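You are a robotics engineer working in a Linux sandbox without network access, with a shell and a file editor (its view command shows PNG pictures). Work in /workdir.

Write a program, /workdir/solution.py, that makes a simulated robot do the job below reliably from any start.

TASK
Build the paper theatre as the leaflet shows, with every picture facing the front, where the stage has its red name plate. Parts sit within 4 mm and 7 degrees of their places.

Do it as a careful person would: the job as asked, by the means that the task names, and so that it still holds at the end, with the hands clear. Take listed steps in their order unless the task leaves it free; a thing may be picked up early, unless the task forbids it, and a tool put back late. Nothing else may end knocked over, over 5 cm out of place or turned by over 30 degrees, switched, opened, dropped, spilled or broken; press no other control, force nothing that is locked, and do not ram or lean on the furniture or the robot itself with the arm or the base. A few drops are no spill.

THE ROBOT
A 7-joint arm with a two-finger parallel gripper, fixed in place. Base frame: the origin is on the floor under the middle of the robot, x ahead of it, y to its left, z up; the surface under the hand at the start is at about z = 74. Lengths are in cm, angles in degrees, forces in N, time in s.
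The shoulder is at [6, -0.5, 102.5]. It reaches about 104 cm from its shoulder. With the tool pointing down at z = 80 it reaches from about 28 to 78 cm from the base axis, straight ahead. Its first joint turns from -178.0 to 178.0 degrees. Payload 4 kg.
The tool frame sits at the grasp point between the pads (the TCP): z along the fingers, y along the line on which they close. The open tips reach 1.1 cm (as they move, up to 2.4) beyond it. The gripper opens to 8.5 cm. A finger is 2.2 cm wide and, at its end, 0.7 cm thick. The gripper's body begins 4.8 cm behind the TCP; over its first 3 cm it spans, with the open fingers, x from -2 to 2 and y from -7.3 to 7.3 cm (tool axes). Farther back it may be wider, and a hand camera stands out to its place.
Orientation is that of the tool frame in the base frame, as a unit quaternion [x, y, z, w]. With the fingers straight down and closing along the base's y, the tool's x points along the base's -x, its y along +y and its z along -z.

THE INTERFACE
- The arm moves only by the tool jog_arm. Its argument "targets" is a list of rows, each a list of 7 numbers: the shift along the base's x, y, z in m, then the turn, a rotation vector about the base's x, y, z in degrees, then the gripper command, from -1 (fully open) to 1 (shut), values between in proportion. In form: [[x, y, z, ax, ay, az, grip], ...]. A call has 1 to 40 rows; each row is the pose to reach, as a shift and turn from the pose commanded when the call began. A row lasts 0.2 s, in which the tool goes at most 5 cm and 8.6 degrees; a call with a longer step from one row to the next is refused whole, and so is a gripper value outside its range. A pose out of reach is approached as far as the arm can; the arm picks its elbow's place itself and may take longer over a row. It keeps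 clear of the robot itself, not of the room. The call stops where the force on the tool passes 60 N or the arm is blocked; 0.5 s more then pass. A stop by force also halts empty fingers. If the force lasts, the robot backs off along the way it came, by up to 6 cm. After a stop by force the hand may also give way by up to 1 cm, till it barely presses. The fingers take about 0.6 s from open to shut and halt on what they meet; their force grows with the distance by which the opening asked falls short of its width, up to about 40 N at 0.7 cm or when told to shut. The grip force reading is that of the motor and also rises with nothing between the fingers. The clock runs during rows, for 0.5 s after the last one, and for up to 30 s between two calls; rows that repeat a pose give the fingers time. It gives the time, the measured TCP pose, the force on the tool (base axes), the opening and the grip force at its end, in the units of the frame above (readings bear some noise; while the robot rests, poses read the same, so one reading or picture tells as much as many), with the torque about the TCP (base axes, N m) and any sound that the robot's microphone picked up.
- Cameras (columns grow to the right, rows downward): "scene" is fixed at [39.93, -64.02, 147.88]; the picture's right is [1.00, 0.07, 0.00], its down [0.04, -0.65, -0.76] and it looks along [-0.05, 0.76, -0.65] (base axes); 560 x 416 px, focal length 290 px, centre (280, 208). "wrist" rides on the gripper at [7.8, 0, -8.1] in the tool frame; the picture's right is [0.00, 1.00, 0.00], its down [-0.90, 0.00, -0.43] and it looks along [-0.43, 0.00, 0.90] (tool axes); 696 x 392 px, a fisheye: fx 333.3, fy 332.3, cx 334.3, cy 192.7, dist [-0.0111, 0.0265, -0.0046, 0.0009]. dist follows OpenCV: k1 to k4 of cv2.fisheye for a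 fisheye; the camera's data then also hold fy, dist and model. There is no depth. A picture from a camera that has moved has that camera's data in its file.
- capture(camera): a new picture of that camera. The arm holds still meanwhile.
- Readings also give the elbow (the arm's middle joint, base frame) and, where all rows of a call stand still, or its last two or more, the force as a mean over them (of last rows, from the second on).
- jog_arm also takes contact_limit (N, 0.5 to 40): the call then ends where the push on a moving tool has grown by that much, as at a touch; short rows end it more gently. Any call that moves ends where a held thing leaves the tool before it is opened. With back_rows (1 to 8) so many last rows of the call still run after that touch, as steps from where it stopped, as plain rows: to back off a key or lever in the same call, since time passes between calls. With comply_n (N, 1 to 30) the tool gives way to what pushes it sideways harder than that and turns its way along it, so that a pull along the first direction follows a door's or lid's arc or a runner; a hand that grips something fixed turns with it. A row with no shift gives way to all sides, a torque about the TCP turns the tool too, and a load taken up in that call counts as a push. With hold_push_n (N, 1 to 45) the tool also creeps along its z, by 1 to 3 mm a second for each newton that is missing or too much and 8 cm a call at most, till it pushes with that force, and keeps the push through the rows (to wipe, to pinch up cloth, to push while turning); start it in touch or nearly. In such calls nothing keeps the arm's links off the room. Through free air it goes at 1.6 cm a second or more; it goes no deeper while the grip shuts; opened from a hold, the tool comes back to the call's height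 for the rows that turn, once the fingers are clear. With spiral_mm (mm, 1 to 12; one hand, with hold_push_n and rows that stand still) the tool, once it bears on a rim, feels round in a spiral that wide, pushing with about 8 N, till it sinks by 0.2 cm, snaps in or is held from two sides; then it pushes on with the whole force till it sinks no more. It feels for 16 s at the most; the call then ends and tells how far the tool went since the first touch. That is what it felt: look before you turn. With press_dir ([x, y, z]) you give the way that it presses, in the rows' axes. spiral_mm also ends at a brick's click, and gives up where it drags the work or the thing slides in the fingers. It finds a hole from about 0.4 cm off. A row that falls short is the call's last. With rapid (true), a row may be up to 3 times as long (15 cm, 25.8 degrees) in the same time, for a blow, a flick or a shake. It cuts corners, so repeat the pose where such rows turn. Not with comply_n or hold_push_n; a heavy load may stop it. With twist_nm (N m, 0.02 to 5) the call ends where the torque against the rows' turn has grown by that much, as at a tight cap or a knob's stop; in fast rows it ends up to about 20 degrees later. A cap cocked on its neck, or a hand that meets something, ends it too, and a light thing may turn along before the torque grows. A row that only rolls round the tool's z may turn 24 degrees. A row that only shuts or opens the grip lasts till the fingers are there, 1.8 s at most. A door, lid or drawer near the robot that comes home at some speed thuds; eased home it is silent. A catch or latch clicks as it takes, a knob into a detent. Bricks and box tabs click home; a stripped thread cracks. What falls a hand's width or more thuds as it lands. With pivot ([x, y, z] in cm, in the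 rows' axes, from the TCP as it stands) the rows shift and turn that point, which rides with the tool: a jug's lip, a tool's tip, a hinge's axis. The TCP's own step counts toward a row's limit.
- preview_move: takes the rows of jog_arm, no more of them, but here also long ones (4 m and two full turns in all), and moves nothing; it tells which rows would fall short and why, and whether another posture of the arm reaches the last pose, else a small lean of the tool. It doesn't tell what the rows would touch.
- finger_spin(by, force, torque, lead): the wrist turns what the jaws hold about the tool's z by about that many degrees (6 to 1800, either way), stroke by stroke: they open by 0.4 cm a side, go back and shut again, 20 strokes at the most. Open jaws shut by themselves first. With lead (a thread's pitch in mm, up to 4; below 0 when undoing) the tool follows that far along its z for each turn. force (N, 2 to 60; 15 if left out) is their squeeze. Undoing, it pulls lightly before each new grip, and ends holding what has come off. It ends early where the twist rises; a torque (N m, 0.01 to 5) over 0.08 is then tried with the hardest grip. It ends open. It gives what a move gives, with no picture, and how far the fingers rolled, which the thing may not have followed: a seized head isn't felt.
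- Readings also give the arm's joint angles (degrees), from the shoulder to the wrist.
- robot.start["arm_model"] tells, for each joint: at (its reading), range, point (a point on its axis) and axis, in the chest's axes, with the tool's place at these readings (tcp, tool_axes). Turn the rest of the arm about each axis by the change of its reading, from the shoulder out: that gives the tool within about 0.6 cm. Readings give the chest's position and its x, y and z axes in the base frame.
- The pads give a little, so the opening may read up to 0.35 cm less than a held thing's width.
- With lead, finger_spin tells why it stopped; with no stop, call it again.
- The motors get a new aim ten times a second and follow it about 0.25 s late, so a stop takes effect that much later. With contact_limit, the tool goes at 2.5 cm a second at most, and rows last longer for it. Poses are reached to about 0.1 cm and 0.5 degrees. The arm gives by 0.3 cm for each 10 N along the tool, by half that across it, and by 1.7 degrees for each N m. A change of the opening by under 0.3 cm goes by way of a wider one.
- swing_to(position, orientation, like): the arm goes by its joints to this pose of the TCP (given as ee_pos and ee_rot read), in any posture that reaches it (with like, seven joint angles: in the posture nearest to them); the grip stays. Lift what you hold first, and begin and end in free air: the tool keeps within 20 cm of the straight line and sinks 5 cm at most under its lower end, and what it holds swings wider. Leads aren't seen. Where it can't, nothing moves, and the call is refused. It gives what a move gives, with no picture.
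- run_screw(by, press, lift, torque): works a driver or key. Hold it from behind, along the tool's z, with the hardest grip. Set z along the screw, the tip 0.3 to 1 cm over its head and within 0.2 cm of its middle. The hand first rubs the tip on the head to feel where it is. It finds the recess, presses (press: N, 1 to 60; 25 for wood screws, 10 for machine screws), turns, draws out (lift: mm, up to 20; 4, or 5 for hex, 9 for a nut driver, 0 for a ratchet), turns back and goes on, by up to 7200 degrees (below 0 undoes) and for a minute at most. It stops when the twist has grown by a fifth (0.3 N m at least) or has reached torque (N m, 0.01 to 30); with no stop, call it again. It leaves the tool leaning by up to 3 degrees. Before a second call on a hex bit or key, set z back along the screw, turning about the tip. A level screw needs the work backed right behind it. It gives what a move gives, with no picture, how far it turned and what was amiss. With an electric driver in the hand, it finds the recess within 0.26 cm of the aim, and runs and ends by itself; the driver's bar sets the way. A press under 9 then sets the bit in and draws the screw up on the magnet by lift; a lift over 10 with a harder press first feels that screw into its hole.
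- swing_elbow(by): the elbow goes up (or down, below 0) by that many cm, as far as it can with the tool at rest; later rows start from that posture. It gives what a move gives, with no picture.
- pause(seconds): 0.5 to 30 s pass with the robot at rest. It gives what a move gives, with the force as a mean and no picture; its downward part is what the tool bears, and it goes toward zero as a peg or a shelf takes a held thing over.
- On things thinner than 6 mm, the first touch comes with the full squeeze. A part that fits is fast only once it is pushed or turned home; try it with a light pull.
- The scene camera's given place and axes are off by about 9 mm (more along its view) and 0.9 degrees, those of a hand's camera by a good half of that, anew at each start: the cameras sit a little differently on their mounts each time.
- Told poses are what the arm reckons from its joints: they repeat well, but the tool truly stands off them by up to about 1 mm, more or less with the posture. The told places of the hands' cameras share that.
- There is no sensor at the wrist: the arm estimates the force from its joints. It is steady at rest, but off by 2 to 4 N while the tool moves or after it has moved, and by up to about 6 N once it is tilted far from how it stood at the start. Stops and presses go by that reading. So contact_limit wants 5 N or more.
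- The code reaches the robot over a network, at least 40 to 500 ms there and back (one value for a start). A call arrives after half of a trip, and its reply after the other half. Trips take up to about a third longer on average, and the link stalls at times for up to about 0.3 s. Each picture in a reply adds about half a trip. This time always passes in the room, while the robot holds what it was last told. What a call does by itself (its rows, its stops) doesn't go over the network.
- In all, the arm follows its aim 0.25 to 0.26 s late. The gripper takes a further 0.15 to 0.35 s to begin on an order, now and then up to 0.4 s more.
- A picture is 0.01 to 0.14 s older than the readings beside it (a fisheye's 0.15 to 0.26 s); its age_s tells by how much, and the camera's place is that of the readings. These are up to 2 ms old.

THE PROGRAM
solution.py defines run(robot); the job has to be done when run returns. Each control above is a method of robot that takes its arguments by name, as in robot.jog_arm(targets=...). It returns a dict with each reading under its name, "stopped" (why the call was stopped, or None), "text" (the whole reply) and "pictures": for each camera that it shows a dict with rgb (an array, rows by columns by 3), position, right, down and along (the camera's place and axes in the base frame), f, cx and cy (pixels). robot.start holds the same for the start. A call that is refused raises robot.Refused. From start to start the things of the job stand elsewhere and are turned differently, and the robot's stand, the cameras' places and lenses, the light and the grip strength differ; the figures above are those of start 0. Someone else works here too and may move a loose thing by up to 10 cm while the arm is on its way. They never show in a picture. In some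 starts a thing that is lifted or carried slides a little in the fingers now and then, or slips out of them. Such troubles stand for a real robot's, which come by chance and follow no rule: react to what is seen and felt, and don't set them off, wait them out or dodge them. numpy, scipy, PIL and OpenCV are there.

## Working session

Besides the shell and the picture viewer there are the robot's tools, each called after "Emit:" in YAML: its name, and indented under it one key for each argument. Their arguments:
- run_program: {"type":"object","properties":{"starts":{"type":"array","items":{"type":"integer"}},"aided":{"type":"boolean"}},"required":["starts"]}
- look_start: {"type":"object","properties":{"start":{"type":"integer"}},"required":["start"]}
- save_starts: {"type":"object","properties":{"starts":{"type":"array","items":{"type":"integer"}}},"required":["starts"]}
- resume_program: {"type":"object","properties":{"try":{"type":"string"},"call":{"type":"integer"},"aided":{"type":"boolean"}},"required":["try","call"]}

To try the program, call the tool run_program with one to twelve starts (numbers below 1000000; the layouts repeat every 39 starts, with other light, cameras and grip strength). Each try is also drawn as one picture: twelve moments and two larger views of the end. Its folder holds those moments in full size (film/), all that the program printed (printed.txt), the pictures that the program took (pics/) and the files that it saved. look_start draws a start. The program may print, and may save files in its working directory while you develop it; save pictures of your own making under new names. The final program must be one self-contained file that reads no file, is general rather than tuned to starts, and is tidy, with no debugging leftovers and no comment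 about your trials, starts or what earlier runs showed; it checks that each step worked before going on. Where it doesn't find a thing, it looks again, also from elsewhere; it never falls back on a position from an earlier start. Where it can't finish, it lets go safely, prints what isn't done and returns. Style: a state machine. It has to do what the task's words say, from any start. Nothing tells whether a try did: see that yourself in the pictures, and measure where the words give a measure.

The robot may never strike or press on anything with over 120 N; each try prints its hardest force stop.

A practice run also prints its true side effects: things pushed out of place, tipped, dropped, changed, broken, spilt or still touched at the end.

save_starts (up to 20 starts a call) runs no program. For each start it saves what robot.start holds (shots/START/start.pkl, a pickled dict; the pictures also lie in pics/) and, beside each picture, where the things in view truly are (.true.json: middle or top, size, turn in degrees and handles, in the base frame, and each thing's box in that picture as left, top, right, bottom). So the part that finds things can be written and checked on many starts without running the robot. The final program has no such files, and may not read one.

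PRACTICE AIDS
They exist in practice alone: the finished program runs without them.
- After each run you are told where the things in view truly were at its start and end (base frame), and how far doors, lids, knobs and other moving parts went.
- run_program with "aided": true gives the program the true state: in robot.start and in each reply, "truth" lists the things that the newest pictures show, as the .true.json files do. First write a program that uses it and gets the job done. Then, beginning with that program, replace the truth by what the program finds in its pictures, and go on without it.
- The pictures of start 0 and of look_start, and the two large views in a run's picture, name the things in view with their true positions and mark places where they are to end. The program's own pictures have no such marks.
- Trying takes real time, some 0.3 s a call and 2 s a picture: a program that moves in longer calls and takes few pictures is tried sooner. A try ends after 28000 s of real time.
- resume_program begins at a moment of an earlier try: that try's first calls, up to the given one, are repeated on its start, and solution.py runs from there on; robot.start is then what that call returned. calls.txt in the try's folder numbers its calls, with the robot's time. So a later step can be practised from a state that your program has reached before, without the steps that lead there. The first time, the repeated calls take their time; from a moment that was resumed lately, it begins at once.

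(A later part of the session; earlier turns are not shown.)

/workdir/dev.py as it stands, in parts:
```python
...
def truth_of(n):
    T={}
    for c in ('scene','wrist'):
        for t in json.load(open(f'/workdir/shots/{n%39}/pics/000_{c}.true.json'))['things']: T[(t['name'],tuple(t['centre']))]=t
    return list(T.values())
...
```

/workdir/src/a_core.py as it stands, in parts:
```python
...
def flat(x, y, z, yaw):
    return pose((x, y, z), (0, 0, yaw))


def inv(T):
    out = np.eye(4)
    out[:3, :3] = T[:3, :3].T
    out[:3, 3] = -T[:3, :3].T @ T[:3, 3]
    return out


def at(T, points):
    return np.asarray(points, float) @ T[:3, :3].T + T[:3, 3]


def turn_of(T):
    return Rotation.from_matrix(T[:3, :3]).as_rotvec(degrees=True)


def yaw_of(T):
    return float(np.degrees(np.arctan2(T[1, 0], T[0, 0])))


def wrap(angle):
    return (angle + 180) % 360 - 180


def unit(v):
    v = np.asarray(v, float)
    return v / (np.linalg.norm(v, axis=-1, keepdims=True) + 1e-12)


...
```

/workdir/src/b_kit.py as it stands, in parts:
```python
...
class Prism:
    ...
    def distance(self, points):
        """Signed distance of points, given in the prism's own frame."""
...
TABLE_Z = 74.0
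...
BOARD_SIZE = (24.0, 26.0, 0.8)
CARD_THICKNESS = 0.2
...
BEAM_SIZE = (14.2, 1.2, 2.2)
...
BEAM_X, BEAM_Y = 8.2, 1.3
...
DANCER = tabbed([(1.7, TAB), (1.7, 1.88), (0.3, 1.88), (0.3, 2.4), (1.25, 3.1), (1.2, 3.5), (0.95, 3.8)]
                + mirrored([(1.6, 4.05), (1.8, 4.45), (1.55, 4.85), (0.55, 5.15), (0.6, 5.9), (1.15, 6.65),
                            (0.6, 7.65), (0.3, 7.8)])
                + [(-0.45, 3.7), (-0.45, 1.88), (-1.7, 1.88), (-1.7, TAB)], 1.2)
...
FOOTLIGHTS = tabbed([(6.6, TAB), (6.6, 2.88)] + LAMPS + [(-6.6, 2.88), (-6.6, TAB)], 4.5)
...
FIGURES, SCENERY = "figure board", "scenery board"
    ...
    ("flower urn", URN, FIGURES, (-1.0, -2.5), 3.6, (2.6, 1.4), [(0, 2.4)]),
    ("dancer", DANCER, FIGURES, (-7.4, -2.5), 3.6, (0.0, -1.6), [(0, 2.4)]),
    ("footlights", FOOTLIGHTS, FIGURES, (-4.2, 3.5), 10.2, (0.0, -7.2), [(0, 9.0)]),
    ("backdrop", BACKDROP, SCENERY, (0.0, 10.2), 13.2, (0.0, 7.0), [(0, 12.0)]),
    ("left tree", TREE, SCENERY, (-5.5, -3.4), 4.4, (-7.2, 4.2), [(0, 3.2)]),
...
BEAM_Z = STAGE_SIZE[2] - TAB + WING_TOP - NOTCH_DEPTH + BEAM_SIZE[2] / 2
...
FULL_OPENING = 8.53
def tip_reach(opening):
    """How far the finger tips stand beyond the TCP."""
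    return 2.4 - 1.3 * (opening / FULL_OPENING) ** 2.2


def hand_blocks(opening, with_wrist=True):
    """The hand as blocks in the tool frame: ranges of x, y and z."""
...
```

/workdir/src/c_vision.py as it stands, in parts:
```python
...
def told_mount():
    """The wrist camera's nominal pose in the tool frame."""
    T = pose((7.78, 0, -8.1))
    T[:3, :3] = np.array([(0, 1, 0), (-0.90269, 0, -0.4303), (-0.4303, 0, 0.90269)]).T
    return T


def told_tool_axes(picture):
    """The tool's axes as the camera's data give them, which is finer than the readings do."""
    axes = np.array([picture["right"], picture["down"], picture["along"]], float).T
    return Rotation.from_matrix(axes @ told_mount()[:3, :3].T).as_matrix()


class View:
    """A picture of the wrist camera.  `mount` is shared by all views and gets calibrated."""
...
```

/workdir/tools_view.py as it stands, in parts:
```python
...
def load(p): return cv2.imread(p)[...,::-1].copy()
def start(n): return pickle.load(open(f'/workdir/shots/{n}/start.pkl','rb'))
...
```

```bash
cd /workdir && cat src/e_find.py dev.py z_dev.py ex2.py tools_view.py
```

```text
# ------------------------------------------------------------------ finding things


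def nearest(views, place, count):
    """The views that look most steeply and closely at a place."""
    place = np.array(place, float)[None]
    seeing = [view for view in views if view.shows(place)[0]]
    return sorted(seeing, key=lambda view: np.linalg.norm((view.camera[:3, 3] - place[0]) * (1, 1, 0.5)))[:count]


def refit(world, thing, views, shift=0.0):
    """Where the stage or a board stands, if that is within about `shift` of where it is thought to be."""
    edges, solids, T = world.edges(thing), world.hiders(thing), thing.pose
    if shift:
        T = seek(edges, T, views, solids(T), shift, 4 * shift)
    return fit(edges, T, views, solids)


def find_slab(world, thing, views, calibrated=True):
    """Searches the views for the stage or a board."""
    size = thing.solids[0].high - thing.solids[0].low
    edges, solids = world.edges(thing), world.hiders(thing)
    others = [other for other in (world.stage, *world.boards.values()) if other is not thing and other.pose is not None]
    best = Fit(None)
    for _, x, y, yaw in Plan(views, TABLE_Z + size[2], woodiness).rectangles(size[:2], 1.6, 7):
        chosen = nearest(views, (x, y, TABLE_Z), 3 if calibrated else 1)
        if not chosen or any(np.hypot(*(other.pose[:2, 3] - (x, y))) < 14 for other in others):
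            continue
        for turn in range(0, 360, 90):
            T = flat(x, y, TABLE_Z, yaw + turn)
            T = seek(edges, T, chosen, solids(T), 2.4, 6.0)
            found = fit(edges, T, chosen, solids, level_spread(T, 0 if calibrated else 1.0), (4, 3, 2))
            if found.count > 100 and found.match > best.match:
                best = found
                best.pose[2, 3] = TABLE_Z
    return best


def cut_contrast(beam, T, views, solids):
    """How much darker than the wood beside them the places of a beam's notches and slot look."""
    values = []
    for view in views:
        cuts = shifted(T, beam.grooves)
        facing = (unit(view.camera[:3, 3] - cuts[:, 0]) * cuts[:, 2]).sum(1) > 0.35
        points = cuts[facing, 0] + 0.1 * cuts[facing, 2]
        points = cuts[facing, 0][view.shows(points, solids)]
        if len(points):
            row = np.log(view.colours(points[:, None] + np.arange(-0.7, 0.71, 0.1)[:, None] * T[:3, 0]) + 6)
            beside = np.median(row[:, [0, 1, -2, -1]], axis=1, keepdims=True)
            values.append(np.abs(row[:, 5:10] - beside).mean(2).max(1) - 0.25)
    return np.concatenate(values).sum() / (sum(map(len, values)) + 8) if values else 0.0


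def brownness(beam, T, views, solids):
    """The share of a beam's upper face that looks like its dark, reddish wood."""
    points = at(T, [(x, 0, 0) for x in np.arange(-6.5, 6.6, 0.5)])
    points[:, 2] += np.abs(T[2, 1:3]) @ BEAM_SIZE[1:] / 2
    colours = [view.colours(points[seen]) / view.white for view in views if (seen := view.shows(points, solids)).any()]
    if not colours:
        return 0.0
    red, green, blue = np.log(np.concatenate(colours) + 0.02).T
    return float(np.mean((green < -0.45) & (red - green > 0.08) & (red - green > 0.55 * (green - blue))))


def fit_beam(world, beam, x, y, yaw, views, shift):
    """The pose of a beam near this place, upright or on its side, on the table, a board or its rim."""
    solids, best = world.hiders(beam), Fit(None)
    ends = at(flat(x, y, 0, yaw), [(reach, 0, 0) for reach in np.linspace(-7, 7, 8)])
    raised = np.any([(np.abs(at(inv(board.pose), ends)[:, :2]) < np.array(BOARD_SIZE[:2]) / 2 + 0.3).all(1)
                     for board in world.boards.values() if board.pose is not None] + [ends[:, 2] > 1], axis=0)
    if raised.all() or not raised.any():
        lifts, leeway = [BOARD_SIZE[2] * raised[0]], (0, 0)
    else:
        lifts, leeway = [0, BOARD_SIZE[2] / 2, BOARD_SIZE[2]], (0.3, 4.0)
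    for roll, height in ((0, BEAM_SIZE[2]), (90, BEAM_SIZE[1])):
        for lift in lifts:
            T = flat(x, y, TABLE_Z + lift + height / 2, yaw) @ pose(turn=(roll, 0, 0))
            T = seek(beam.edges, T, views, solids(T), shift, 6 * shift)
            found = fit(beam.edges, T, views, solids, level_spread(T, *(leeway if 0 < lift < BOARD_SIZE[2] else (0, 0))),
                        (5, 4, 3, 2))
            found.merit = found.match - 0.06 * (0 < lift < BOARD_SIZE[2])
            if found.count > 30 and found.merit > getattr(best, "merit", 0):
                best = found
    if best.pose is not None:
        ways = [best.pose @ pose(turn=turn) for turn in ((0, 0, 0), (180, 0, 0), (0, 180, 0), (0, 0, 180))]
        contrasts = [cut_contrast(beam, T, views, solids(T)) for T in ways]
        best.pose, best.lead = ways[int(np.argmax(contrasts))], np.diff(np.sort(contrasts))[-1]
        best.brown = brownness(beam, best.pose, views, solids(best.pose))
    return best


def find_beam(world, beam, views):
    """Searches the views for a beam that is not the other one."""
    others = [other for other in world.beams if other is not beam and other.pose is not None]
    plan = Plan(views, TABLE_Z + 1.8, beam_look, world.solids(but=[beam, *world.boards.values()]))
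    best = Fit(None)
    for _, x, y, yaw in plan.rectangles((BEAM_SIZE[0], 1.7), 1.0, 6):
        chosen = nearest(views, (x, y, TABLE_Z + 1), 4)
        found = fit_beam(world, beam, x, y, yaw, chosen, 1.5) if chosen else Fit(None)
        if found.pose is not None and all(np.linalg.norm(o.pose[:3, 3] - found.pose[:3, 3]) > 1.2 for o in others):
            found.match *= min(1.0, found.brown / 0.6)
            if found.match > best.match:
                best = found
    return best


def find_leaflet(world, views):
    """Searches behind the stage for the leaflet's rows of pictures."""
    sheet = world.leaflet.solids[0].place
    spots = at(sheet, [[(x + side * (half + 0.9), 0, z) for side in (-1, 1)] + [(x + side * half / 2, 0, z) for side in (-1, 1)]
                       for x, z, half in LEAFLET_PICTURES]).astype(np.float32)
    greys = [np.log(cv2.GaussianBlur(view.rgb.mean(2), (0, 0), 3) + 10) for view in views]
    heading = np.degrees(np.arctan2(*(world.stage.pose[1::-1, 3] - SHOULDER[1::-1])))
    best, score = flat(*world.stage.pose[:3, 3], heading - 90) @ pose((0, 26, 0)), 0
    for across, along, turn, step in ((27, 18, 48, 1.5), (2, 2, 4, 0.4)):
        shifts = np.stack(np.meshgrid(np.arange(-across, across + 0.1, step), np.arange(-along, along + 0.1, step), [0]), -1)
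        shifts = at(best, shifts.reshape(-1, 3)).astype(np.float32)
        yaws, score = yaw_of(best) + np.arange(-turn, turn + 0.1, 2.5 * step), 0
        for yaw in yaws:
            points = shifts[:, None, None] + at(flat(0, 0, 0, yaw), spots)
            contrast = np.zeros(points.shape[:2])
            for view, grey in zip(views, greys):
                values = bilinear(grey, view.project(points))
                seen = view.shows(points[:, :, 2:].mean(2).reshape(-1, 3), None).reshape(contrast.shape)
                contrast += seen * np.clip(values[..., :2].min(2) - values[..., 2:].max(2), -0.05, 0.2)
            totals = contrast.sum(1)
            if totals.max() > score:
                best, score = flat(*shifts[totals.argmax()], yaw), totals.max()
    return Fit(best, score / (0.2 * len(LEAFLET_PICTURES)))
import glob, time, json, os
for _f in sorted(glob.glob('/workdir/src/[a-y]_*.py')): exec(compile(open(_f).read(),_f,'exec'))
from tools_view import *
np.set_printoptions(precision=3,suppress=True,linewidth=200)
def view_of(p,state,mount):
    T=pose(state['ee_pos']); T[:3,:3]=told_tool_axes(p); return View(p,T,state['width'],mount)
def draw(view,items,s=2):
    im=up(np.clip(view.rgb,0,255).astype(np.uint8),s)
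    for edges,T,solids in items:
        tr=Trace(view,edges,T,solids,2)
        if not len(tr.uv): continue
        o,c=tr.peaks()
        for uv,oo,cc in zip(tr.uv,o,c):
            cv2.circle(im,tuple(int(round(x)) for x in (uv+.5)*s-.5),1,(0,255,0) if abs(oo)<1 and cc>.4 else (255,0,255),-1)
    return im
def truth_of(n):
    T={}
    for c in ('scene','wrist'):
        for t in json.load(open(f'/workdir/shots/{n%39}/pics/000_{c}.true.json'))['things']: T[(t['name'],tuple(t['centre']))]=t
    return list(T.values())
def dataset(n,run='011'):
    L=pickle.load(open(f'/workdir/runs/{run}_start{n}/log.pkl','rb')); mount=told_mount()
    V=[view_of(r['pictures']['wrist'],r['state'],mount) for r in L]
    for v,r in zip(V,L): v.tag=r['tag']
    T={}
    for r in L:
        for t in r['truth'] or []: T[t['name'] if 'beam' not in t['name'] and 'wing' not in t['name'] else (t['name'],round(t['centre'][0]),round(t['centre'][1]))]=t
    return V,T,mount
DS=(2,4,5,8,15,19,20,22,25,28,35,49)
def beam_truth(t):
    return flat(*t['centre'],t['yaw']+90)


# ---- development only
import pickle as _pickle, time as _time
class Logged:
    def __init__(s, robot):
        s.r = robot; s.start = robot.start; s.Refused = robot.Refused; s.log = []; s.state = robot.start; s.n = 0; s.tag = ''
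        s.truth = robot.start.get('truth')
    def __getattr__(s, name):
        f = getattr(s.r, name)
        def call(**kw):
            s.n += 1
            r = f(**kw)
            if r.get('truth') and name == 'capture': s.truth = r['truth']
            if name == 'capture':
                s.log.append(dict(n=s.n, tag=s.tag, pictures=r['pictures'], truth=r.get('truth'), state={k: v for k, v in s.state.items() if k not in ('pictures', 'text')}))
            elif name != 'preview_move':
                s.state = r
            return r
        return call
    def dump(s):
        _pickle.dump(s.log, open('log.pkl', 'wb'))
def camera_pose(eye, yaw, lean):
    T = tool_pose((0,0,0), yaw, lean)
    T[:3,3] = np.array(eye) - T[:3,:3] @ told_mount()[:3,3]
    return T
def run(robot):
    R = Logged(robot); A = Arm(R); known = {}
    def shot(tag):
        R.tag = tag; A.look()
        for t in R.truth or []: known[t['name'] + (str(round(t['centre'][0]))+str(round(t['centre'][1])) if 'beam' in t['name'] else '')] = t
    up = A.aim.copy(); up[2,3] = 112
    A.move(up, opening=0)
    for az,r,z,lean in ((60,50,126,25),(34,52,126,28),(5,52,126,28),(-22,52,126,28),(6,56,120,65)):
        d = np.array([np.cos(np.radians(az)), np.sin(np.radians(az))])
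        T = camera_pose([*(SHOULDER[:2] + r*d), z], az-180, lean*d)
        ok = A.move(T); shot('survey')
    S = known['theatre stage']; c = S['centre'][:2]
    az = bearing(tool_pose([*c,90],0))
    A.move(tool_pose([*c,104], az-180), opening=FULL_OPENING)
    for z,yaws in ((93,(-225,-315,-135,-45)),(84,(-45,-135,-225,-315))):
        if z<90: A.move(opening=1.0)
        for y in yaws:
            ok = A.move(tool_pose([*c,z], az+y)); shot('cal')
    A.move(tool_pose([*c,100], az-270))
    for k,B in list(known.items()):
        if 'beam' not in k: continue
        c = np.array(B['centre'][:2]); az = bearing(tool_pose([*c,90],0))
        yaw = min((B['yaw']+90, B['yaw']-90), key=lambda y: abs(wrap(y-az+180)))
        d = unit(c-SHOULDER[:2]); lean = 0
        while np.linalg.norm(wrist_of(tool_pose([*c,92],yaw,d*lean)))>72: lean += 2
        T = tool_pose([*c,92],yaw,d*lean); H = T @ pose((0,0,-6)) if lean==0 else tool_pose([*(c-d*6),98],yaw,d*lean)
        if k == [x for x in known if 'beam' in x][0]:
            r = R.preview_move(targets=A.rows(A.path([H,T,pose((40,0,0))@T], 40, 60))); print({k:v for k,v in r.items() if k!='pictures'})
        print(B, lean, A.move(H, T, opening=4), A.reading['joint angles']); shot('beam'); A.move(H)
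    R.dump()
import pickle, cv2, numpy as np, sys
def mont(ims, cols):
    h=max(i.shape[0] for i in ims); w=max(i.shape[1] for i in ims)
    rows=(len(ims)+cols-1)//cols
    M=np.zeros((rows*h,cols*w,3),np.uint8)
    for k,i in enumerate(ims):
        M[(k//cols)*h:(k//cols)*h+i.shape[0],(k%cols)*w:(k%cols)*w+i.shape[1]]=i
    return M
def up(i,s): return cv2.resize(i,None,fx=s,fy=s,interpolation=cv2.INTER_CUBIC)
def save(p,i): cv2.imwrite(p,i[...,::-1])
def load(p): return cv2.imread(p)[...,::-1].copy()
def start(n): return pickle.load(open(f'/workdir/shots/{n}/start.pkl','rb'))
def grid(im,ur,vr,s,full=False):
    im=im.copy()
    for u in range(int(np.ceil(ur[0])),int(ur[1])+1):
        x=int(round((u-ur[0])*s)); cv2.line(im,(x,0),(x,8),(0,0,255),1); cv2.putText(im,str(u),(x-6,22),0,0.4,(0,0,255),1)
        for v in range(int(np.ceil(vr[0])),int(vr[1])+1):
            if full: cv2.circle(im,(x,int(round((vr[1]-v)*s))),1,(0,0,255),-1)
    for v in range(int(np.ceil(vr[0])),int(vr[1])+1):
        y=int(round((vr[1]-v)*s)); cv2.line(im,(0,y),(8,y),(0,0,255),1); cv2.putText(im,str(v),(10,y+4),0,0.4,(0,0,255),1)
    return im
```

View /workdir/start0/pics/000_scene.png

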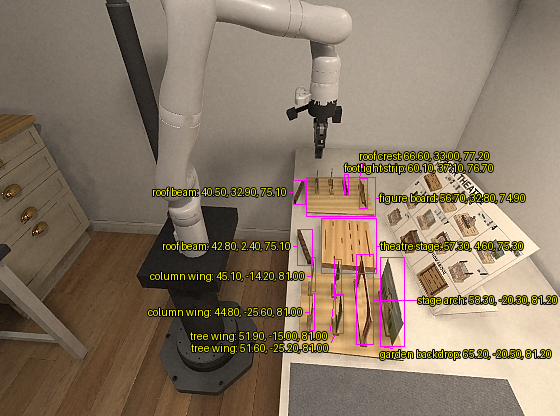

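View /workdir/start0/pics/000_wrist.png

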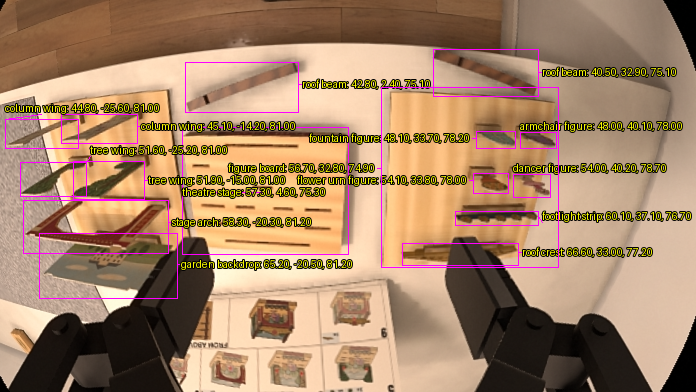

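```bash
cd /workdir && ls runs v | head -120; cat t6.py t3.py; python3 -c "
import json
for t in json.load(open('shots/0/pics/000_scene.true.json'))['things']: print(t)"
```

```text
runs:
002_start1
004_start0
005_start0
006_start0
007_start0
008_start0
009_start0
010_start1
010_start10
011_start15
011_start19
011_start2
011_start20
011_start22
011_start25
011_start28
011_start35
011_start4
011_start49
011_start5
011_start8

v:
a.png
b.png
from dev import *
C=pickle.load(open('cal.pkl','rb'))
for n in map(int,sys.argv[1:]) if sys.argv[1:] else DS:
    V,T,m=dataset(n); W=World(); t=time.time(); S=V[:4]
    def rep(name,f,tr):
        print('  %-14s match %.2f n %d'%(name,f.match,f.count),(f.pose[:2,3]-tr['centre'][:2]).round(1) if tr else f.pose[:2,3],round(wrap(yaw_of(f.pose)-tr['yaw']),1) if tr else yaw_of(f.pose),'t %.1f'%(time.time()-t))
    print(n)
    f=find_slab(W,W.stage,S,False); rep('stage',f,T['theatre stage'])
    m[:]=C[n][0]; W.stage.put(C[n][1])
    for k in (SCENERY,FIGURES):
        f=find_slab(W,W.boards[k],S+V[5:9]); rep(k,f,T.get(k)); W.boards[k].put(f.pose)
    f=find_leaflet(W,V[1:5]); W.leaflet.put(f.pose); f.pose=f.pose@pose((0,9.65,0)); rep('leaflet',f,T.get('leaflet'))
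    B=[t for k,t in T.items() if 'beam' in k[0]]
    for b in W.beams:
        f=find_beam(W,b,S+V[5:9]); tr=min(B,key=lambda t:np.linalg.norm(f.pose[:3,3]-t['centre'])); b.put(f.pose)
        print('  beam match %.2f n %d lead %.2f brown %.2f'%(f.match,f.count,f.lead,f.brown),(f.pose[:3,3]-tr['centre']).round(1),'yaw',round(wrap(yaw_of(f.pose)-tr['yaw']-90),1),'tilt',np.degrees(np.arccos(np.clip(f.pose[2,2],-1,1))).round(),tr['tilt'],'t %.1f'%(time.time()-t))
from dev import *
def solids_of(W,th):
    def f(T):
        th.put(T); return W.solids()
    return f
def calibrated(n):
    V,T,m=dataset(n); W=World(); S=T['theatre stage']; W.stage.put(flat(*S['centre'][:2],74,S['yaw']))
    cal=[v for v in V if v.tag=='cal']
    t=time.time()
    f=calibrate(m,W.edges(W.stage),W.stage.pose@flat(.5,-.4,0,1),cal+V[:4],solids_of(W,W.stage)); W.stage.put(f.pose); f.t=time.time()-t
    return V,T,m,W,f
if __name__=='__main__':
  for n in DS:
    V,T,m,W,f=calibrated(n); S=T['theatre stage']
    d=inv(told_mount())@m
    print(n,(f.pose[:2,3]-S['centre'][:2]),round(wrap(yaw_of(f.pose)-S['yaw']),2),'match %.2f n %d t %.1f'%(f.match,f.count,f.t),m[:3,3]-told_mount()[:3,3],turn_of(d))
    cal=[v for v in V if v.tag=='cal']
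    print('    per view',np.array([(inv(f.pose)@fit(W.edges(W.stage),f.pose,[v],solids_of(W,W.stage)).pose)[:2,3] for v in cal+V[1:3]]).T.round(2).tolist())
{'name': 'theatre stage', 'centre': [57.3, 4.6, 75.3], 'size': [20.8, 16.8, 2.6], 'yaw': -92.0, 'tilt': 0, 'foot_top_z': [74.0, 76.6], 'box': [321, 218, 376, 273]}
{'name': 'fountain figure', 'centre': [48.1, 33.7, 78.2], 'size': [4.1, 0.2, 6.9], 'yaw': -89.0, 'tilt': 0, 'foot_top_z': [74.8, 81.7]}
{'name': 'armchair figure', 'centre': [48.0, 40.1, 78.0], 'size': [4.1, 0.2, 6.4], 'yaw': -89.0, 'tilt': 0, 'foot_top_z': [74.8, 81.2]}
{'name': 'flower urn figure', 'centre': [54.1, 33.8, 78.0], 'size': [3.6, 0.2, 6.3], 'yaw': -89.0, 'tilt': 0, 'foot_top_z': [74.8, 81.1]}
{'name': 'dancer figure', 'centre': [54.0, 40.2, 78.7], 'size': [3.6, 0.2, 7.8], 'yaw': -89.0, 'tilt': 0, 'foot_top_z': [74.8, 82.6]}
{'name': 'footlight strip', 'centre': [60.1, 37.1, 76.7], 'size': [13.2, 0.2, 3.8], 'yaw': -89.0, 'tilt': 0, 'foot_top_z': [74.8, 78.5], 'box': [344, 174, 348, 195]}
{'name': 'garden backdrop', 'centre': [65.2, -20.5, 81.2], 'size': [19.0, 0.2, 12.8], 'yaw': -92.0, 'tilt': 1, 'foot_top_z': [74.8, 87.5], 'box': [380, 257, 404, 346]}
{'name': 'tree wing', 'centre': [51.9, -15.0, 81.0], 'size': [5.2, 0.2, 12.4], 'yaw': -92.0, 'tilt': 0, 'foot_top_z': [74.8, 87.1], 'box': [334, 259, 341, 295]}
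{'name': 'tree wing', 'centre': [51.6, -25.2, 81.0], 'size': [5.2, 0.2, 12.4], 'yaw': -92.0, 'tilt': 0, 'foot_top_z': [74.8, 87.1], 'box': [335, 294, 343, 333]}
{'name': 'column wing', 'centre': [45.1, -14.2, 81.0], 'size': [4.0, 0.2, 12.4], 'yaw': -92.0, 'tilt': 0, 'foot_top_z': [74.8, 87.1], 'box': [311, 257, 315, 291]}
{'name': 'column wing', 'centre': [44.8, -25.6, 81.0], 'size': [4.0, 0.2, 12.4], 'yaw': -92.0, 'tilt': 0, 'foot_top_z': [74.8, 87.1], 'box': [309, 293, 314, 330]}
{'name': 'stage arch', 'centre': [58.3, -20.3, 81.2], 'size': [19.6, 0.2, 12.8], 'yaw': -92.0, 'tilt': 2, 'foot_top_z': [74.8, 87.5], 'box': [356, 254, 373, 344]}
{'name': 'roof beam', 'centre': [40.5, 32.9, 75.1], 'size': [1.2, 14.2, 2.2], 'yaw': -13.0, 'tilt': 0, 'foot_top_z': [74.0, 76.2], 'box': [293, 180, 305, 204]}
{'name': 'roof beam', 'centre': [42.8, 2.4, 75.1], 'size': [1.2, 14.2, 2.2], 'yaw': 16.0, 'tilt': 0, 'foot_top_z': [74.0, 76.2], 'box': [297, 229, 312, 265]}
{'name': 'roof crest', 'centre': [66.6, 33.0, 77.2], 'size': [18.8, 0.2, 4.8], 'yaw': -89.0, 'tilt': 0, 'foot_top_z': [74.8, 79.6], 'box': [359, 178, 367, 208]}
{'name': 'figure board', 'centre': [56.7, 32.8, 74.9], 'size': [24.0, 26.0, 1.9], 'yaw': -89.0, 'tilt': 0, 'foot_top_z': [74.0, 75.9], 'box': [306, 177, 375, 216]}
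```

```bash
cd /workdir && df -h . | tail -1; du -sh runs shots; ls runs/011_start2 runs/011_start2/pics | head -30; cat runs/011_start2/pics/*wrist.json | head -40; head -12 runs/011_start2/calls.txt | cut -c1-300; python3 -c "
import pickle,numpy as np
for n in range(0,39,3):
    s=pickle.load(open(f'shots/{n}/start.pkl','rb')); p=s['pictures']['scene']; print(n,s['ee_pos'],s['ee_rot'],s['joint angles'],np.round(p['position']),np.round(p['along'],2),p['f'],s['chest position'])
print(s.keys())"
```

```text
/dev/vda        252G  1.9G   80G   3% /
433M	runs
88M	shots
runs/011_start2:
calls.txt
film
film.png
log.pkl
pics
printed.txt
solution.py

runs/011_start2/pics:
000_scene.json
000_scene.png
000_wrist.json
000_wrist.png
004_wrist.json
004_wrist.png
006_wrist.json
006_wrist.png
008_wrist.json
008_wrist.png
011_wrist.json
011_wrist.png
014_wrist.json
014_wrist.png
018_wrist.json
018_wrist.png
021_wrist.json
021_wrist.png
024_wrist.json
024_wrist.png
{"position": [44.65, -14.97, 107.4], "right": [-0.0026, 1.0, 0.0012], "down": [0.9026, 0.0019, 0.4305], "along": [0.4305, 0.0022, -0.9026], "f": 333.3, "cx": 334.3, "cy": 192.7, "fy": 332.3, "dist": [-0.0111, 0.0265, -0.0046, 0.0009], "model": "fisheye", "age_s": 0.217}{"position": [31.01, 42.61, 126.0], "right": [0.8674, -0.4976, -0.0018], "down": [-0.4976, -0.8673, 0.0095], "along": [-0.0063, -0.0074, -0.9999], "f": 333.3, "cx": 334.3, "cy": 192.7, "fy": 332.3, "dist": [-0.0111, 0.0265, -0.0046, 0.0009], "model": "fisheye", "age_s": 0.216}{"position": [49.14, 28.38, 125.98], "right": [0.5643, -0.8256, -0.0032], "down": [-0.8248, -0.5637, -0.0429], "along": [0.0335, 0.0269, -0.9991], "f": 333.3, "cx": 334.3, "cy": 192.7, "fy": 332.3, "dist": [-0.0111, 0.0265, -0.0046, 0.0009], "model": "fisheye", "age_s": 0.215}{"position":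 [57.7, 3.97, 125.94], "right": [0.09, -0.996, -0.0018], "down": [-0.9951, -0.0899, -0.0426], "along": [0.0422, 0.0056, -0.9991], "f": 333.3, "cx": 334.3, "cy": 192.7, "fy": 332.3, "dist": [-0.0111, 0.0265, -0.0046, 0.0009], "model": "fisheye", "age_s": 0.228}{"position": [54.12, -19.97, 125.99], "right": [-0.3737, -0.9276, -0.0001], "down": [-0.9265, 0.3734, -0.0455], "along": [0.0422, -0.0169, -0.999], "f": 333.3, "cx": 334.3, "cy": 192.7, "fy": 332.3, "dist": [-0.0111, 0.0265, -0.0046, 0.0009], "model": "fisheye", "age_s": 0.216}{"position": [61.65, 5.14, 119.85], "right": [0.1076, -0.9942, -0.0005], "down": [-0.7682, -0.0828, -0.6349], "along": [0.6311, 0.0687, -0.7727], "f": 333.3, "cx": 334.3, "cy": 192.7, "fy": 332.3, "dist": [-0.0111, 0.0265, -0.0046, 0.0009], "model": "fisheye", "age_s": 0.239}{"position": [60.17, -5.08, 101.17], "right": [-0.6934, -0.7205, 0.002], "down": [-0.6498, 0.6266, 0.4303], "along": [-0.3113, 0.297, -0.9027], "f": 333.3, "cx": 334.3, "cy": 192.7, "fy": 332.3, "dist": [-0.0111, 0.0265, -0.0046, 0.0009], "model": "fisheye", "age_s": 0.216}{"position": [49.21, -5.33, 101.06], "right": [-0.7208, 0.693, -0.0036], "down": [0.6233, 0.6507, 0.4336], "along": [0.3029, 0.3102, -0.9011], "f": 333.3, "cx": 334.3, "cy": 192.7, "fy": 332.3, "dist": [-0.0111, 0.0265, -0.0046, 0.0009], "model": "fisheye", "age_s": 0.24}{"position": [59.95, 5.73, 101.02], "right": [0.7195, -0.6944, 0.0033], "down": [-0.6279, -0.6484, 0.4306], "along": [-0.2969, -0.3119, -0.9026], "f": 333.3, "cx": 334.3, "cy": 192.7, "fy": 332.3, "dist": [-0.0111, 0.0265, -0.0046, 0.0009], "model": "fisheye", "age_s": 0.24}{"position": [48.98, 5.49, 101.09], "right": [0.6925, 0.7214, 0.0034], "down": [0.6504, -0.6264, 0.4298], "along": [0.3122, -0.2954, -0.903], "f": 333.3, "cx": 334.3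, "cy": 192.7, "fy": 332.3, "dist": [-0.0111, 0.0265, -0.0046, 0.0009], "model": "fisheye", "age_s": 0.211}{"position": [49.06, 5.53, 92.08], "right": [0.6936, 0.7204, 0.0025], "down": [0.65, -0.6272, 0.4291], "along": [0.3107, -0.296, -0.9033], "f": 333.3, "cx": 334.3, "cy": 192.7, "fy": 332.3, "dist": [-0.0111, 0.0265, -0.0046, 0.0009], "model": "fisheye", "age_s": 0.225}{"position": [59.9, 5.7, 92.12], "right": [0.7174, -0.6966, 0.0014], "down": [-0.6298, -0.6478, 0.4285], "along": [-0.2976, -0.3083, -0.9035], "f": 333.3, "cx": 334.3, "cy": 192.7, "fy": 332.3, "dist": [-0.0111, 0.0265, -0.0046, 0.0009], "model": "fisheye", "age_s": 0.22}{"position": [60.15, -5.11, 92.06], "right": [-0.6942, -0.7198, -0.0022], "down": [-0.6495, 0.6251, 0.4329], "along": [-0.3102, 0.302, -0.9014], "f": 333.3, "cx": 334.3, "cy": 192.7, "fy": 332.3, "dist": [-0.0111, 0.0265, -0.0046, 0.0009], "model": "fisheye", "age_s": 0.217}{"position": [49.18, -5.32, 92.02], "right": [-0.7199, 0.6941, -0.0026], "down": [0.6257, 0.6507, 0.4302], "along": [0.3003, 0.3081, -0.9028], "f": 333.3, "cx": 334.3, "cy": 192.7, "fy": 332.3, "dist": [-0.0111, 0.0265, -0.0046, 0.0009], "model": "fisheye", "age_s": 0.217}{"position": [39.75, 42.99, 100.02], "right": [0.9703, 0.2417, -0.0027], "down": [0.219, -0.8741, 0.4334], "along": [0.1025, -0.4212, -0.9012], "f": 333.3, "cx": 334.3, "cy": 192.7, "fy": 332.3, "dist": [-0.0111, 0.0265, -0.0046, 0.0009], "model": "fisheye", "age_s": 0.235}{"position": [73.37, 40.22, 101.08], "right": [0.9176, -0.3824, 0.1087], "down": [-0.397, -0.866, 0.3041], "along": [-0.0222, -0.3222, -0.9465], "f": 333.3, "cx": 334.3, "cy": 192.7, "fy": 332.3, "dist": [-0.0111, 0.0265, -0.0046, 0.0009], "model": "fisheye", "age_s": 0.236}1 1.2 s jog_arm
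2 8.1 s jog_arm
3 8.2 s capture
4 10.0 s jog_arm
5 10.2 s capture
6 12.9 s jog_arm
7 13.1 s capture
8 15.0 s jog_arm
9 15.3 s capture
10 20.4 s jog_arm
11 20.6 s capture
12 25.7 s jog_arm
0 [45.2, 13.54, 106.64] [0.0, 1.0, 0.0, 0.0] [-4.0, 17.2, -31.4, 85.0, 9.0, 80.3, 152.3] [ 40. -64. 148.] [-0.05  0.76 -0.65] 289.8 [-0.02, 0.0, 102.48]
3 [45.09, 9.09, 103.17] [0.0, 1.0, 0.0, 0.0] [-33.0, 28.7, -70.5, 91.7, 27.4, 79.3, 139.4] [ 40. -64. 132.] [-0.22  0.75 -0.62] 231.6 [0.0, 0.01, 102.49]
6 [39.69, 18.44, 105.98] [0.0, 1.0, -0.001, -0.001] [0.0, 13.8, -36.3, 91.1, 8.3, 77.9, 142.7] [ 40. -49. 148.] [-0.16  0.55 -0.82] 267.9 [0.01, -0.01, 102.47]
9 [52.18, -15.25, 101.82] [0.0, 1.0, 0.0, 0.0] [6.9, 28.7, 41.5, 79.7, -19.0, 78.6, -145.2] [ 23.  49. 132.] [ 0.53 -0.44 -0.72] 209.2 [-0.01, 0.02, 102.49]
12 [39.79, 26.58, 99.61] [0.0, 1.0, 0.0, 0.001] [25.9, 20.2, -16.8, 92.2, 6.2, 68.5, 136.0] [ 40. -64. 132.] [-0.14  0.75 -0.64] 253.0 [0.0, -0.01, 102.5]
15 [44.82, 10.25, 104.85] [0.001, 1.0, 0.0, 0.0] [-28.2, 24.0, -62.7, 89.4, 21.6, 79.8, 143.5] [ 41. -49. 148.] [ 0.43  0.42 -0.8 ] 223.3 [-0.0, -0.01, 102.52]
18 [50.57, -14.19, 105.59] [0.0, 1.0, 0.0, 0.0] [9.8, 25.1, 43.8, 78.3, -17.2, 83.3, -146.7] [  5.  49. 132.] [ 0.37 -0.68 -0.63] 222.5 [0.01, -0.01, 102.46]
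21 [46.78, 27.65, 104.79] [0.0, 1.0, 0.0, 0.0] [23.8, 26.8, -16.9, 72.5, 7.6, 81.8, 139.9] [ 23. -49. 132.] [ 0.48  0.67 -0.57] 287.9 [0.01, 0.0, 102.49]
24 [53.73, -5.81, 100.12] [0.0, 1.0, 0.0, 0.0] [20.6, 29.5, 44.9, 83.1, -20.9, 76.0, -154.4] [  5.  49. 148.] [ 0.15 -0.55 -0.82] 213.9 [0.02, 0.0, 102.48]
27 [43.64, 14.51, 102.78] [-0.001, 1.0, 0.0, 0.0] [-20.5, 24.6, -60.3, 92.0, 21.9, 76.2, 137.2] [  6. -64. 132.] [ 0.57  0.74 -0.36] 267.2 [-0.0, 0.0, 102.49]
30 [42.17, 27.46, 105.31] [0.0, 1.0, 0.001, 0.0] [30.6, 20.6, -9.4, 80.1, 3.3, 79.5, 140.0] [ 40. -49. 132.] [ 0.35  0.78 -0.51] 217.5 [0.0, 0.0, 102.48]
33 [34.33, 30.77, 98.87] [0.0, 1.0, 0.0, 0.0] [46.4, 18.1, -1.1, 95.7, 0.4, 66.2, 132.4] [ 40.  49. 132.] [ 0.09 -0.54 -0.84] 232.6 [-0.01, -0.01, 102.48]
36 [42.48, 17.2, 108.74] [0.0, 1.0, 0.0, 0.0] [-7.2, 17.3, -44.3, 83.5, 12.0, 84.0, 142.9] [ 22. -49. 148.] [-0.23  0.51 -0.83] 215.2 [0.0, -0.01, 102.48]
dict_keys(['stopped', 'text', 'clock', 'ee_pos', 'ee_rot', 'ft_force', 'moment', 'width', 'grip_force', 'joint angles', 'elbow', 'chest position', 'chest axes', 'pictures', 'arm_model'])
```

```bash
cd /workdir && python3 - <<'EOF'
import re
s=open('src/b_kit.py').read()
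a='''    ("dancer", DANCER, FIGURES, (-7.4, -2.5), 3.6, (0.0, -1.6), [(0, 2.4)]),
'''
b='''    ("footlights", FOOTLIGHTS, FIGURES, (-4.2, 3.5), 10.2, (0.0, -7.2), [(0, 9.0)]),
'''
s=s.replace(a+b,b+a)
open('src/b_kit.py','w').write(s)
EOF
cat > src/d_arm.py <<'EOF'


# ------------------------------------------------------------------ the arm

DOWN = pose(turn=(0, 180, 0))
SHOULDER = np.array([5.96, -0.54, 102.48])
WRIST_BACK = 30.95
UPPER_ARM, FOREARM = 42.07, 31.44
REACH = 72.9


def tool_pose(place, yaw, lean=(0, 0)):
    """The tool pointing down, turned by yaw, with its tip then swung toward the level vector `lean`."""
    return pose(place, (lean[1], -lean[0], 0)) @ pose(turn=(0, 0, yaw)) @ DOWN


def lean_and_yaw(T):
    level = T[:2, 2]
    lean = unit(level) * np.degrees(np.arctan2(np.linalg.norm(level), -T[2, 2]))
    return lean, yaw_of(pose(turn=(-lean[1], lean[0], 0)) @ T @ DOWN)


def raised(T, height):
    return pose((0, 0, height)) @ T


def wrist_of(T):
    """The wrist's place as seen from the shoulder."""
    return T[:3, 3] - WRIST_BACK * T[:3, 2] - SHOULDER


def bearing(T):
    x, y, _ = wrist_of(T)
    return float(np.degrees(np.arctan2(y, x)))


def joints_for(T):
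    """The joint angles that reach this pose with the elbow up."""
    wrist = wrist_of(T)
    span = min(np.linalg.norm(wrist), UPPER_ARM + FOREARM - 1e-3)
    corner = lambda a, b, opposite: np.degrees(np.arccos(np.clip((a * a + b * b - opposite ** 2) / (2 * a * b), -1, 1)))
    shoulder = np.degrees(np.arctan2(np.hypot(*wrist[:2]), wrist[2])) - corner(UPPER_ARM, span, FOREARM)
    elbow = 180 - corner(UPPER_ARM, FOREARM, span)
    R = (inv(pose(turn=(0, 0, bearing(T))) @ pose(turn=(0, shoulder + elbow, 0))) @ T)[:3, :3]
    twist, bend, roll = np.degrees([np.arctan2(R[1, 2], R[0, 2]), np.arccos(np.clip(R[2, 2], -1, 1)),
                                    np.arctan2(R[2, 1], -R[2, 0])])
    return [float(angle) for angle in (bearing(T), shoulder, 0, elbow, -twist, bend, wrap(180 - roll))]


def strain(T):
    """How awkward this pose is for the arm; infinite where it is out of reach."""
    _, _, _, elbow, twist, bend, roll = joints_for(T)
    total = 0.0
    for value, easy, limit in ((np.linalg.norm(wrist_of(T)), 69.5, REACH), (elbow, 125, 140), (bend, 100, 113),
                               (-bend, -35, -14), (abs(twist), 60, 110), (abs(roll), 145, 169)):
        if value > limit:
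            return np.inf
        total += 2 * (max(value - easy, 0) / (limit - easy)) ** 2
    return total


def within_reach(T):
    """This pose with the tool leant outward as far as the arm needs it to be."""
    outward = unit(T[:2, 3] - SHOULDER[:2])
    for _ in range(30):
        if np.linalg.norm(wrist_of(T)) <= REACH - 0.4 and joints_for(T)[5] <= 110:
            break
        T = pose(T[:3, 3], (1.5 * outward[1], -1.5 * outward[0], 0)) @ pose(-T[:3, 3]) @ T
    return T


def plumb_line(T, height):
    """Poses from this one straight up to a height of the TCP."""
    rise = height - T[2, 3]
    return [within_reach(raised(T, part)) for part in np.linspace(0, rise, int(rise / 4.4) + 2)[1:]] if rise > 0 else []


class Arm:
    """Moves the tool between poses and keeps the last readings."""

    DEAD_BAND = 0.45

    def __init__(self, robot):
        self.robot, self.reading = robot, robot.start
        self.grip = -1.0
        self.mount = told_mount()

    @property
    def pose(self):
        T = pose(self.reading["ee_pos"])
        T[:3, :3] = Rotation.from_quat(self.reading["ee_rot"]).as_matrix()
        return T

    @property
    def width(self):
        return self.reading["width"]

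    def look(self):
        picture = self.robot.capture(camera="wrist")["pictures"]["wrist"]
        tool = self.pose
        tool[:3, :3] = told_tool_axes(picture)
        return View(picture, tool, self.width, self.mount)

    def path(self, goals, step, turn_step):
        """Poses on the way through the goals, rolling the way round that the last joint allows."""
        poses, here = [], self.pose
        for goal in goals:
            (lean, yaw), (new_lean, new_yaw) = lean_and_yaw(here), lean_and_yaw(goal)
            turn = wrap(new_yaw - yaw)
            if abs(turn) > 12 or np.linalg.norm(goal[:3, 3] - here[:3, 3]) > 8:
                roll = joints_for(goal)[6] - joints_for(here)[6] + wrap(bearing(goal) - bearing(here))
                turn = roll + wrap(turn - roll)
            count = int(np.ceil(max(np.linalg.norm(goal[:3, 3] - here[:3, 3]) / step, 1e-3,
                                    np.hypot(turn, np.linalg.norm(new_lean - lean)) / turn_step)))
            poses += [tool_pose(here[:3, 3] + share * (goal[:3, 3] - here[:3, 3]), yaw + share * turn,
                                lean + share * (new_lean - lean)) for share in np.arange(1, count + 1) / count]
            here = goal
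        return poses

    def move(self, *goals, opening=None, step=4.5, turn_step=8.0, **options):
        """Goes through the goals and tells whether the tool got to the last one."""
        if opening is not None:
            self.grip = float(np.clip(1 - 2 * opening / FULL_OPENING, -1, 1))
        origin = self.pose
        poses = self.path(goals or [origin], step, turn_step)
        while poses:
            part, poses = poses[:38], poses[38:]
            rows = [[*map(float, (T[:3, 3] - origin[:3, 3]) / 100), *map(float, turn_of(T @ inv(origin))), self.grip]
                    for T in part]
            self.reading = self.robot.jog_arm(targets=rows, **options)
            origin = part[-1]
            if self.reading["stopped"] or np.linalg.norm(self.pose[:3, 3] - origin[:3, 3]) > 1.0:
                return False
        return True

    def steer(self, goal, point=(0, 0, 0), **options):
        """A short move that brings a point of the tool frame to where the goal has it.
        Turns that the joints would not follow are left out."""
        if np.linalg.norm(turn_of(goal @ inv(self.pose))) < self.DEAD_BAND:
            goal = pose(at(goal, point) - at(self.pose, point)) @ self.pose
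        return self.move(goal, **options)

    def swing(self, T):
        """Goes to a pose in free air, into the posture with the elbow up."""
        self.reading = self.robot.swing_to(position=T[:3, 3].tolist(), like=joints_for(T),
                                           orientation=Rotation.from_matrix(T[:3, :3]).as_quat().tolist())

    def lift_elbow(self):
        if abs(self.reading["joint angles"][2]) > 30:
            self.reading = self.robot.swing_elbow(by=15.0)
EOF
cat > src/f_plan.py <<'EOF'


# ------------------------------------------------------------------ planning


@cache
def hand_cloud(opening):
    """Points on the hand, each with the room that it needs."""
    points = []
    for ranges in hand_blocks(opening):
        low, high = np.array(ranges).T
        finger = high[2] > -2
        step = 0.45 if finger else 1.3
        grid = np.stack(np.meshgrid(*(np.linspace(a, b, int((b - a) / step) + 2) for a, b in ranges)), -1).reshape(-1, 3)
        skin = grid[((grid == low) | (grid == high)).any(1) & (grid[:, 2] > -24)]
        points.append(np.column_stack([skin, np.full(len(skin), 0.12 if finger else 0.6)]))
    return np.concatenate(points)


def clearance(points, room, solids, enough=1.0):
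    """The least distance of the points from the table and the solids, less the room they need."""
    least = min((points[:, 2] - TABLE_Z - room).min(), enough)
    for solid, T in solids:
        own = at(inv(T), points)
        near = (np.maximum(solid.low - own, own - solid.high).max(1) - room) < least
        if near.any():
            least = min(least, (solid.distance(own[near]) - room[near]).min())
    return least


def hand_clearance(T, opening, solids):
    cloud = hand_cloud(round(opening, 1))
    return min(clearance(at(raised(T, lift), cloud[:, :3]), cloud[:, 3], solids) for lift in (0, 3))


class Grasp:
    """A way to hold a thing: the tool's pose in the thing's frame, and the width between the pads."""

    def __init__(self, tool, width, cost):
        self.tool, self.width, self.cost = tool, width, cost


PAD = np.array([(x, 0, -z) for x in np.linspace(-0.99, 0.99, 10) for z in np.arange(0.1, 3.6, 0.2)])


def pinch(solid, frame, width, tip, pitch, side):
    """The tool in the x-z plane of `frame`, with the finger tips at `tip` there; also the pads' area on the solid."""
    tips = frame @ pose((tip[0], 0, tip[1]), (0, pitch, 0)) @ pose(turn=(0, 0, side)) @ DOWN
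    area = 0.044 * (solid.distance(at(inv(solid.place) @ tips, PAD)) < 0).sum()
    return tips @ pose((0, 0, -tip_reach(width))), area


def card_grasps(card):
    solid, grasps = card.solids[0], []
    heights = np.arange(solid.high[2], 0, -0.05)
    span = max(solid.high[0] - 1.4, 0.5)
    for x in np.linspace(-span, span, 2 * int(np.ceil(span / 1.0)) + 1):
        inside = solid.distance(np.array([(x, 0, z) for z in heights])) < 0
        top = heights[inside.argmax()]
        for pitch, depth, side in product((0, -15, 15, -30, 30, -45, 45), (2.5, 1.8), (0, 180)):
            tip = np.array((x, top)) - depth * np.array((np.sin(np.radians(pitch)), np.cos(np.radians(pitch))))
            tool, area = pinch(solid, np.eye(4), CARD_THICKNESS, tip, pitch, side)
            if inside.any() and area > 2.2:
                grasps.append(Grasp(tool, CARD_THICKNESS, max(4.6 - area, 0) + 0.3 * abs(x) + abs(pitch) / 15))
    return grasps


def beam_grasps(beam):
    """Grasps from each of the four long sides, along the beam and round its ends."""
    solid, grasps = beam.solids[0], []
    for roll in (0, 90, 180, 270):
        width, height = BEAM_SIZE[1:] if roll % 180 == 0 else BEAM_SIZE[:0:-1]
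        frame = pose(turn=(roll, 0, 0))
        for x, pitch, gap, side in product((-6.2, -5.4, -4.0, -2.6, -1.6, 0, 1.5, 4.0, 5.4, 6.2),
                                           (0, -15, 15, -30, 30, -45, 45), (0.3, 0.6, 1.1), (0, 180)):
            tip = (x, gap - height / 2 + 1.1 * abs(np.sin(np.radians(pitch))))
            tool, area = pinch(solid, frame, width, tip, pitch, side)
            if area > 0.9:
                grasps.append(Grasp(tool, width, max(3.2 - area, 0) + 0.2 * abs(x + 1.0) + abs(pitch) / 15))
    return grasps


SLACKS = ((2.0, 0.0), (1.2, 0.3), (0.7, 1.0))


def berth(T, grasp, solids, slacks=SLACKS):
    """The cost of having the tool at this pose, and the opening that suits it."""
    if T[2, 2] > -0.6:
        return np.inf, 0
    effort = max(strain(T), strain(raised(T, 2.5)))
    if np.isinf(effort):
        return np.inf, 0
    best = (np.inf, 0)
    for slack, cost in slacks:
        if cost < best[0]:
            room = hand_clearance(T, grasp.width + slack, solids)
            if room > 0:
                best = min(best, (cost + 12 * max(0.5 - room, 0) ** 2, grasp.width + slack))
    return effort + best[0], best[1]


class Transfer:
    """One pick and place: `goal` is the thing's pose in the frame of `carrier`."""

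    def __init__(self, thing, grasp, carrier, goal, openings, cost):
        self.thing, self.grasp, self.carrier, self.goal, self.cost = thing, grasp, carrier, goal, cost
        self.pick_opening, self.release_opening = openings


def best_transfer(world, thing, goals):
    """The easiest way to bring a thing to one of the goals (carrier, pose there, cost), if there is one."""
    solids, best = world.solids(but=[thing]), None
    for grasp in sorted(thing.grasps, key=lambda grasp: grasp.cost):
        limit = best.cost if best else np.inf
        if grasp.cost >= limit:
            break
        places = [(cost + strain(T), T, carrier, goal, cost) for carrier, goal, cost in goals
                  if (T := carrier.pose @ goal @ grasp.tool)[2, 2] < -0.6] if (thing.pose @ grasp.tool)[2, 2] < -0.6 else []
        places = sorted((place for place in places if grasp.cost + place[0] < limit), key=lambda place: place[0])
        if not places:
            continue
        pick, pick_opening = berth(thing.pose @ grasp.tool, grasp, solids)
        for least, T, carrier, goal, cost in places:
            if grasp.cost + pick + least >= (best.cost if best else np.inf):
                break
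            place, release_opening = berth(T, grasp, solids, ((1.2, 0.0), (0.7, 0.5)))
            total = grasp.cost + pick + place + cost
            if total < (best.cost if best else np.inf):
                best = Transfer(thing, grasp, carrier, goal, (pick_opening, release_opening), total)
    return best


def beam_seat(side):
    return flat(side * BEAM_X, BEAM_Y, BEAM_Z, 90)


def posture(beam):
    up = beam.pose[2, :3]
    return "upright" if up[2] > 0.8 else "on end" if abs(up[0]) > 0.8 else "fallen"


def free_spots(world, beam, turns):
    """Goals for a beam, turned in one of these ways, on the boards where they have the most room."""
    solids, spots = [pair for pair in world.solids(but=[beam]) if pair[0].high[2] != BOARD_SIZE[2]], []
    axis = np.array([(x, 0, 0) for x in np.linspace(-7, 7, 15)])
    for board, turn, yaw in product(world.boards.values(), turns, (0, 90, 180, 270)):
        R = pose(turn=(0, 0, yaw)) @ turn
        half = np.abs(R[:3, :3]) @ BEAM_SIZE / 2
        spans = np.array(BOARD_SIZE[:2]) / 2 - half[:2] - 1.2
        for x, y in product(*(np.linspace(-span, span, int(span / 0.85) + 1) for span in spans)):
            goal = pose((x, y, BOARD_SIZE[2] + half[2])) @ R
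            points = at(board.pose @ goal, axis)
            room = min(solid.distance(at(inv(T), points)).min() for solid, T in solids)
            if room > 2.0:
                spots.append((board, goal, 6.0 / min(room, 8.0)))
    return spots
EOF
sed -i '1i from functools import cache\nfrom itertools import product\n' src/a_core.py; head -8 src/a_core.py
cat > t7.py <<'EOF'
from dev import *
# joints_for check against readings
for n in (33,30,0):
    s=start(n); T=pose(s['ee_pos']); T[:3,:3]=Rotation.from_quat(s['ee_rot']).as_matrix(); print(s['joint angles'],np.round(joints_for(T),1))
for n in range(39):
    t=truth_of(n); names=[x['name'] for x in t]
    print(n,[k for k in ('theatre stage','figure board','scenery board','leaflet') if k not in names],names.count('roof beam'),end='; ')
EOF
python3 t7.py
```

```text
from functools import cache
from itertools import product

import cv2
import numpy as np
from scipy.ndimage import gaussian_filter1d, maximum_filter1d, uniform_filter1d
from scipy.spatial.transform import Rotation

[46.4, 18.1, -1.1, 95.7, 0.4, 66.2, 132.4] [ 47.8  18.6   0.   94.9  -0.   66.5 132.2]
[30.6, 20.6, -9.4, 80.1, 3.3, 79.5, 140.0] [ 37.7  20.6   0.   79.7  -0.1  79.7 142.4]
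[-4.0, 17.2, -31.4, 85.0, 9.0, 80.3, 152.3] [ 19.7  14.8   0.   85.4  -0.   79.8 160.3]
0 ['scenery board', 'leaflet'] 2; 1 ['figure board', 'leaflet'] 2; 2 ['figure board', 'leaflet'] 2; 3 ['scenery board', 'leaflet'] 2; 4 ['scenery board', 'leaflet'] 2; 5 ['figure board', 'leaflet'] 2; 6 ['scenery board', 'leaflet'] 2; 7 ['scenery board', 'leaflet'] 2; 8 ['figure board', 'leaflet'] 2; 9 ['figure board', 'leaflet'] 2; 10 ['figure board', 'scenery board', 'leaflet'] 2; 11 ['scenery board', 'leaflet'] 2; 12 ['scenery board', 'leaflet'] 2; 13 ['figure board', 'leaflet'] 2; 14 ['figure board', 'leaflet'] 2; 15 ['scenery board', 'leaflet'] 2; 16 ['scenery board', 'leaflet'] 2; 17 ['figure board', 'scenery board', 'leaflet'] 2; 18 ['figure board', 'leaflet'] 2; 19 ['scenery board', 'leaflet'] 2; 20 ['figure board', 'leaflet'] 2; 21 ['scenery board', 'leaflet'] 2; 22 ['scenery board', 'leaflet'] 2; 23 ['scenery board', 'leaflet'] 2; 24 ['figure board', 'leaflet'] 2; 25 ['figure board', 'leaflet'] 2; 26 ['figure board', 'leaflet'] 2; 27 ['scenery board', 'leaflet'] 2; 28 ['figure board', 'leaflet'] 2; 29 ['figure board', 'scenery board'] 2; 30 ['scenery board', 'leaflet'] 2; 31 ['scenery board', 'leaflet'] 2; 32 ['figure board', 'leaflet'] 2; 33 ['scenery board', 'leaflet'] 2; 34 ['figure board', 'leaflet'] 2; 35 ['figure board', 'scenery board'] 2; 36 ['scenery board', 'leaflet'] 2; 37 ['scenery board', 'leaflet'] 2; 38 ['figure board', 'leaflet'] 2; 
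```

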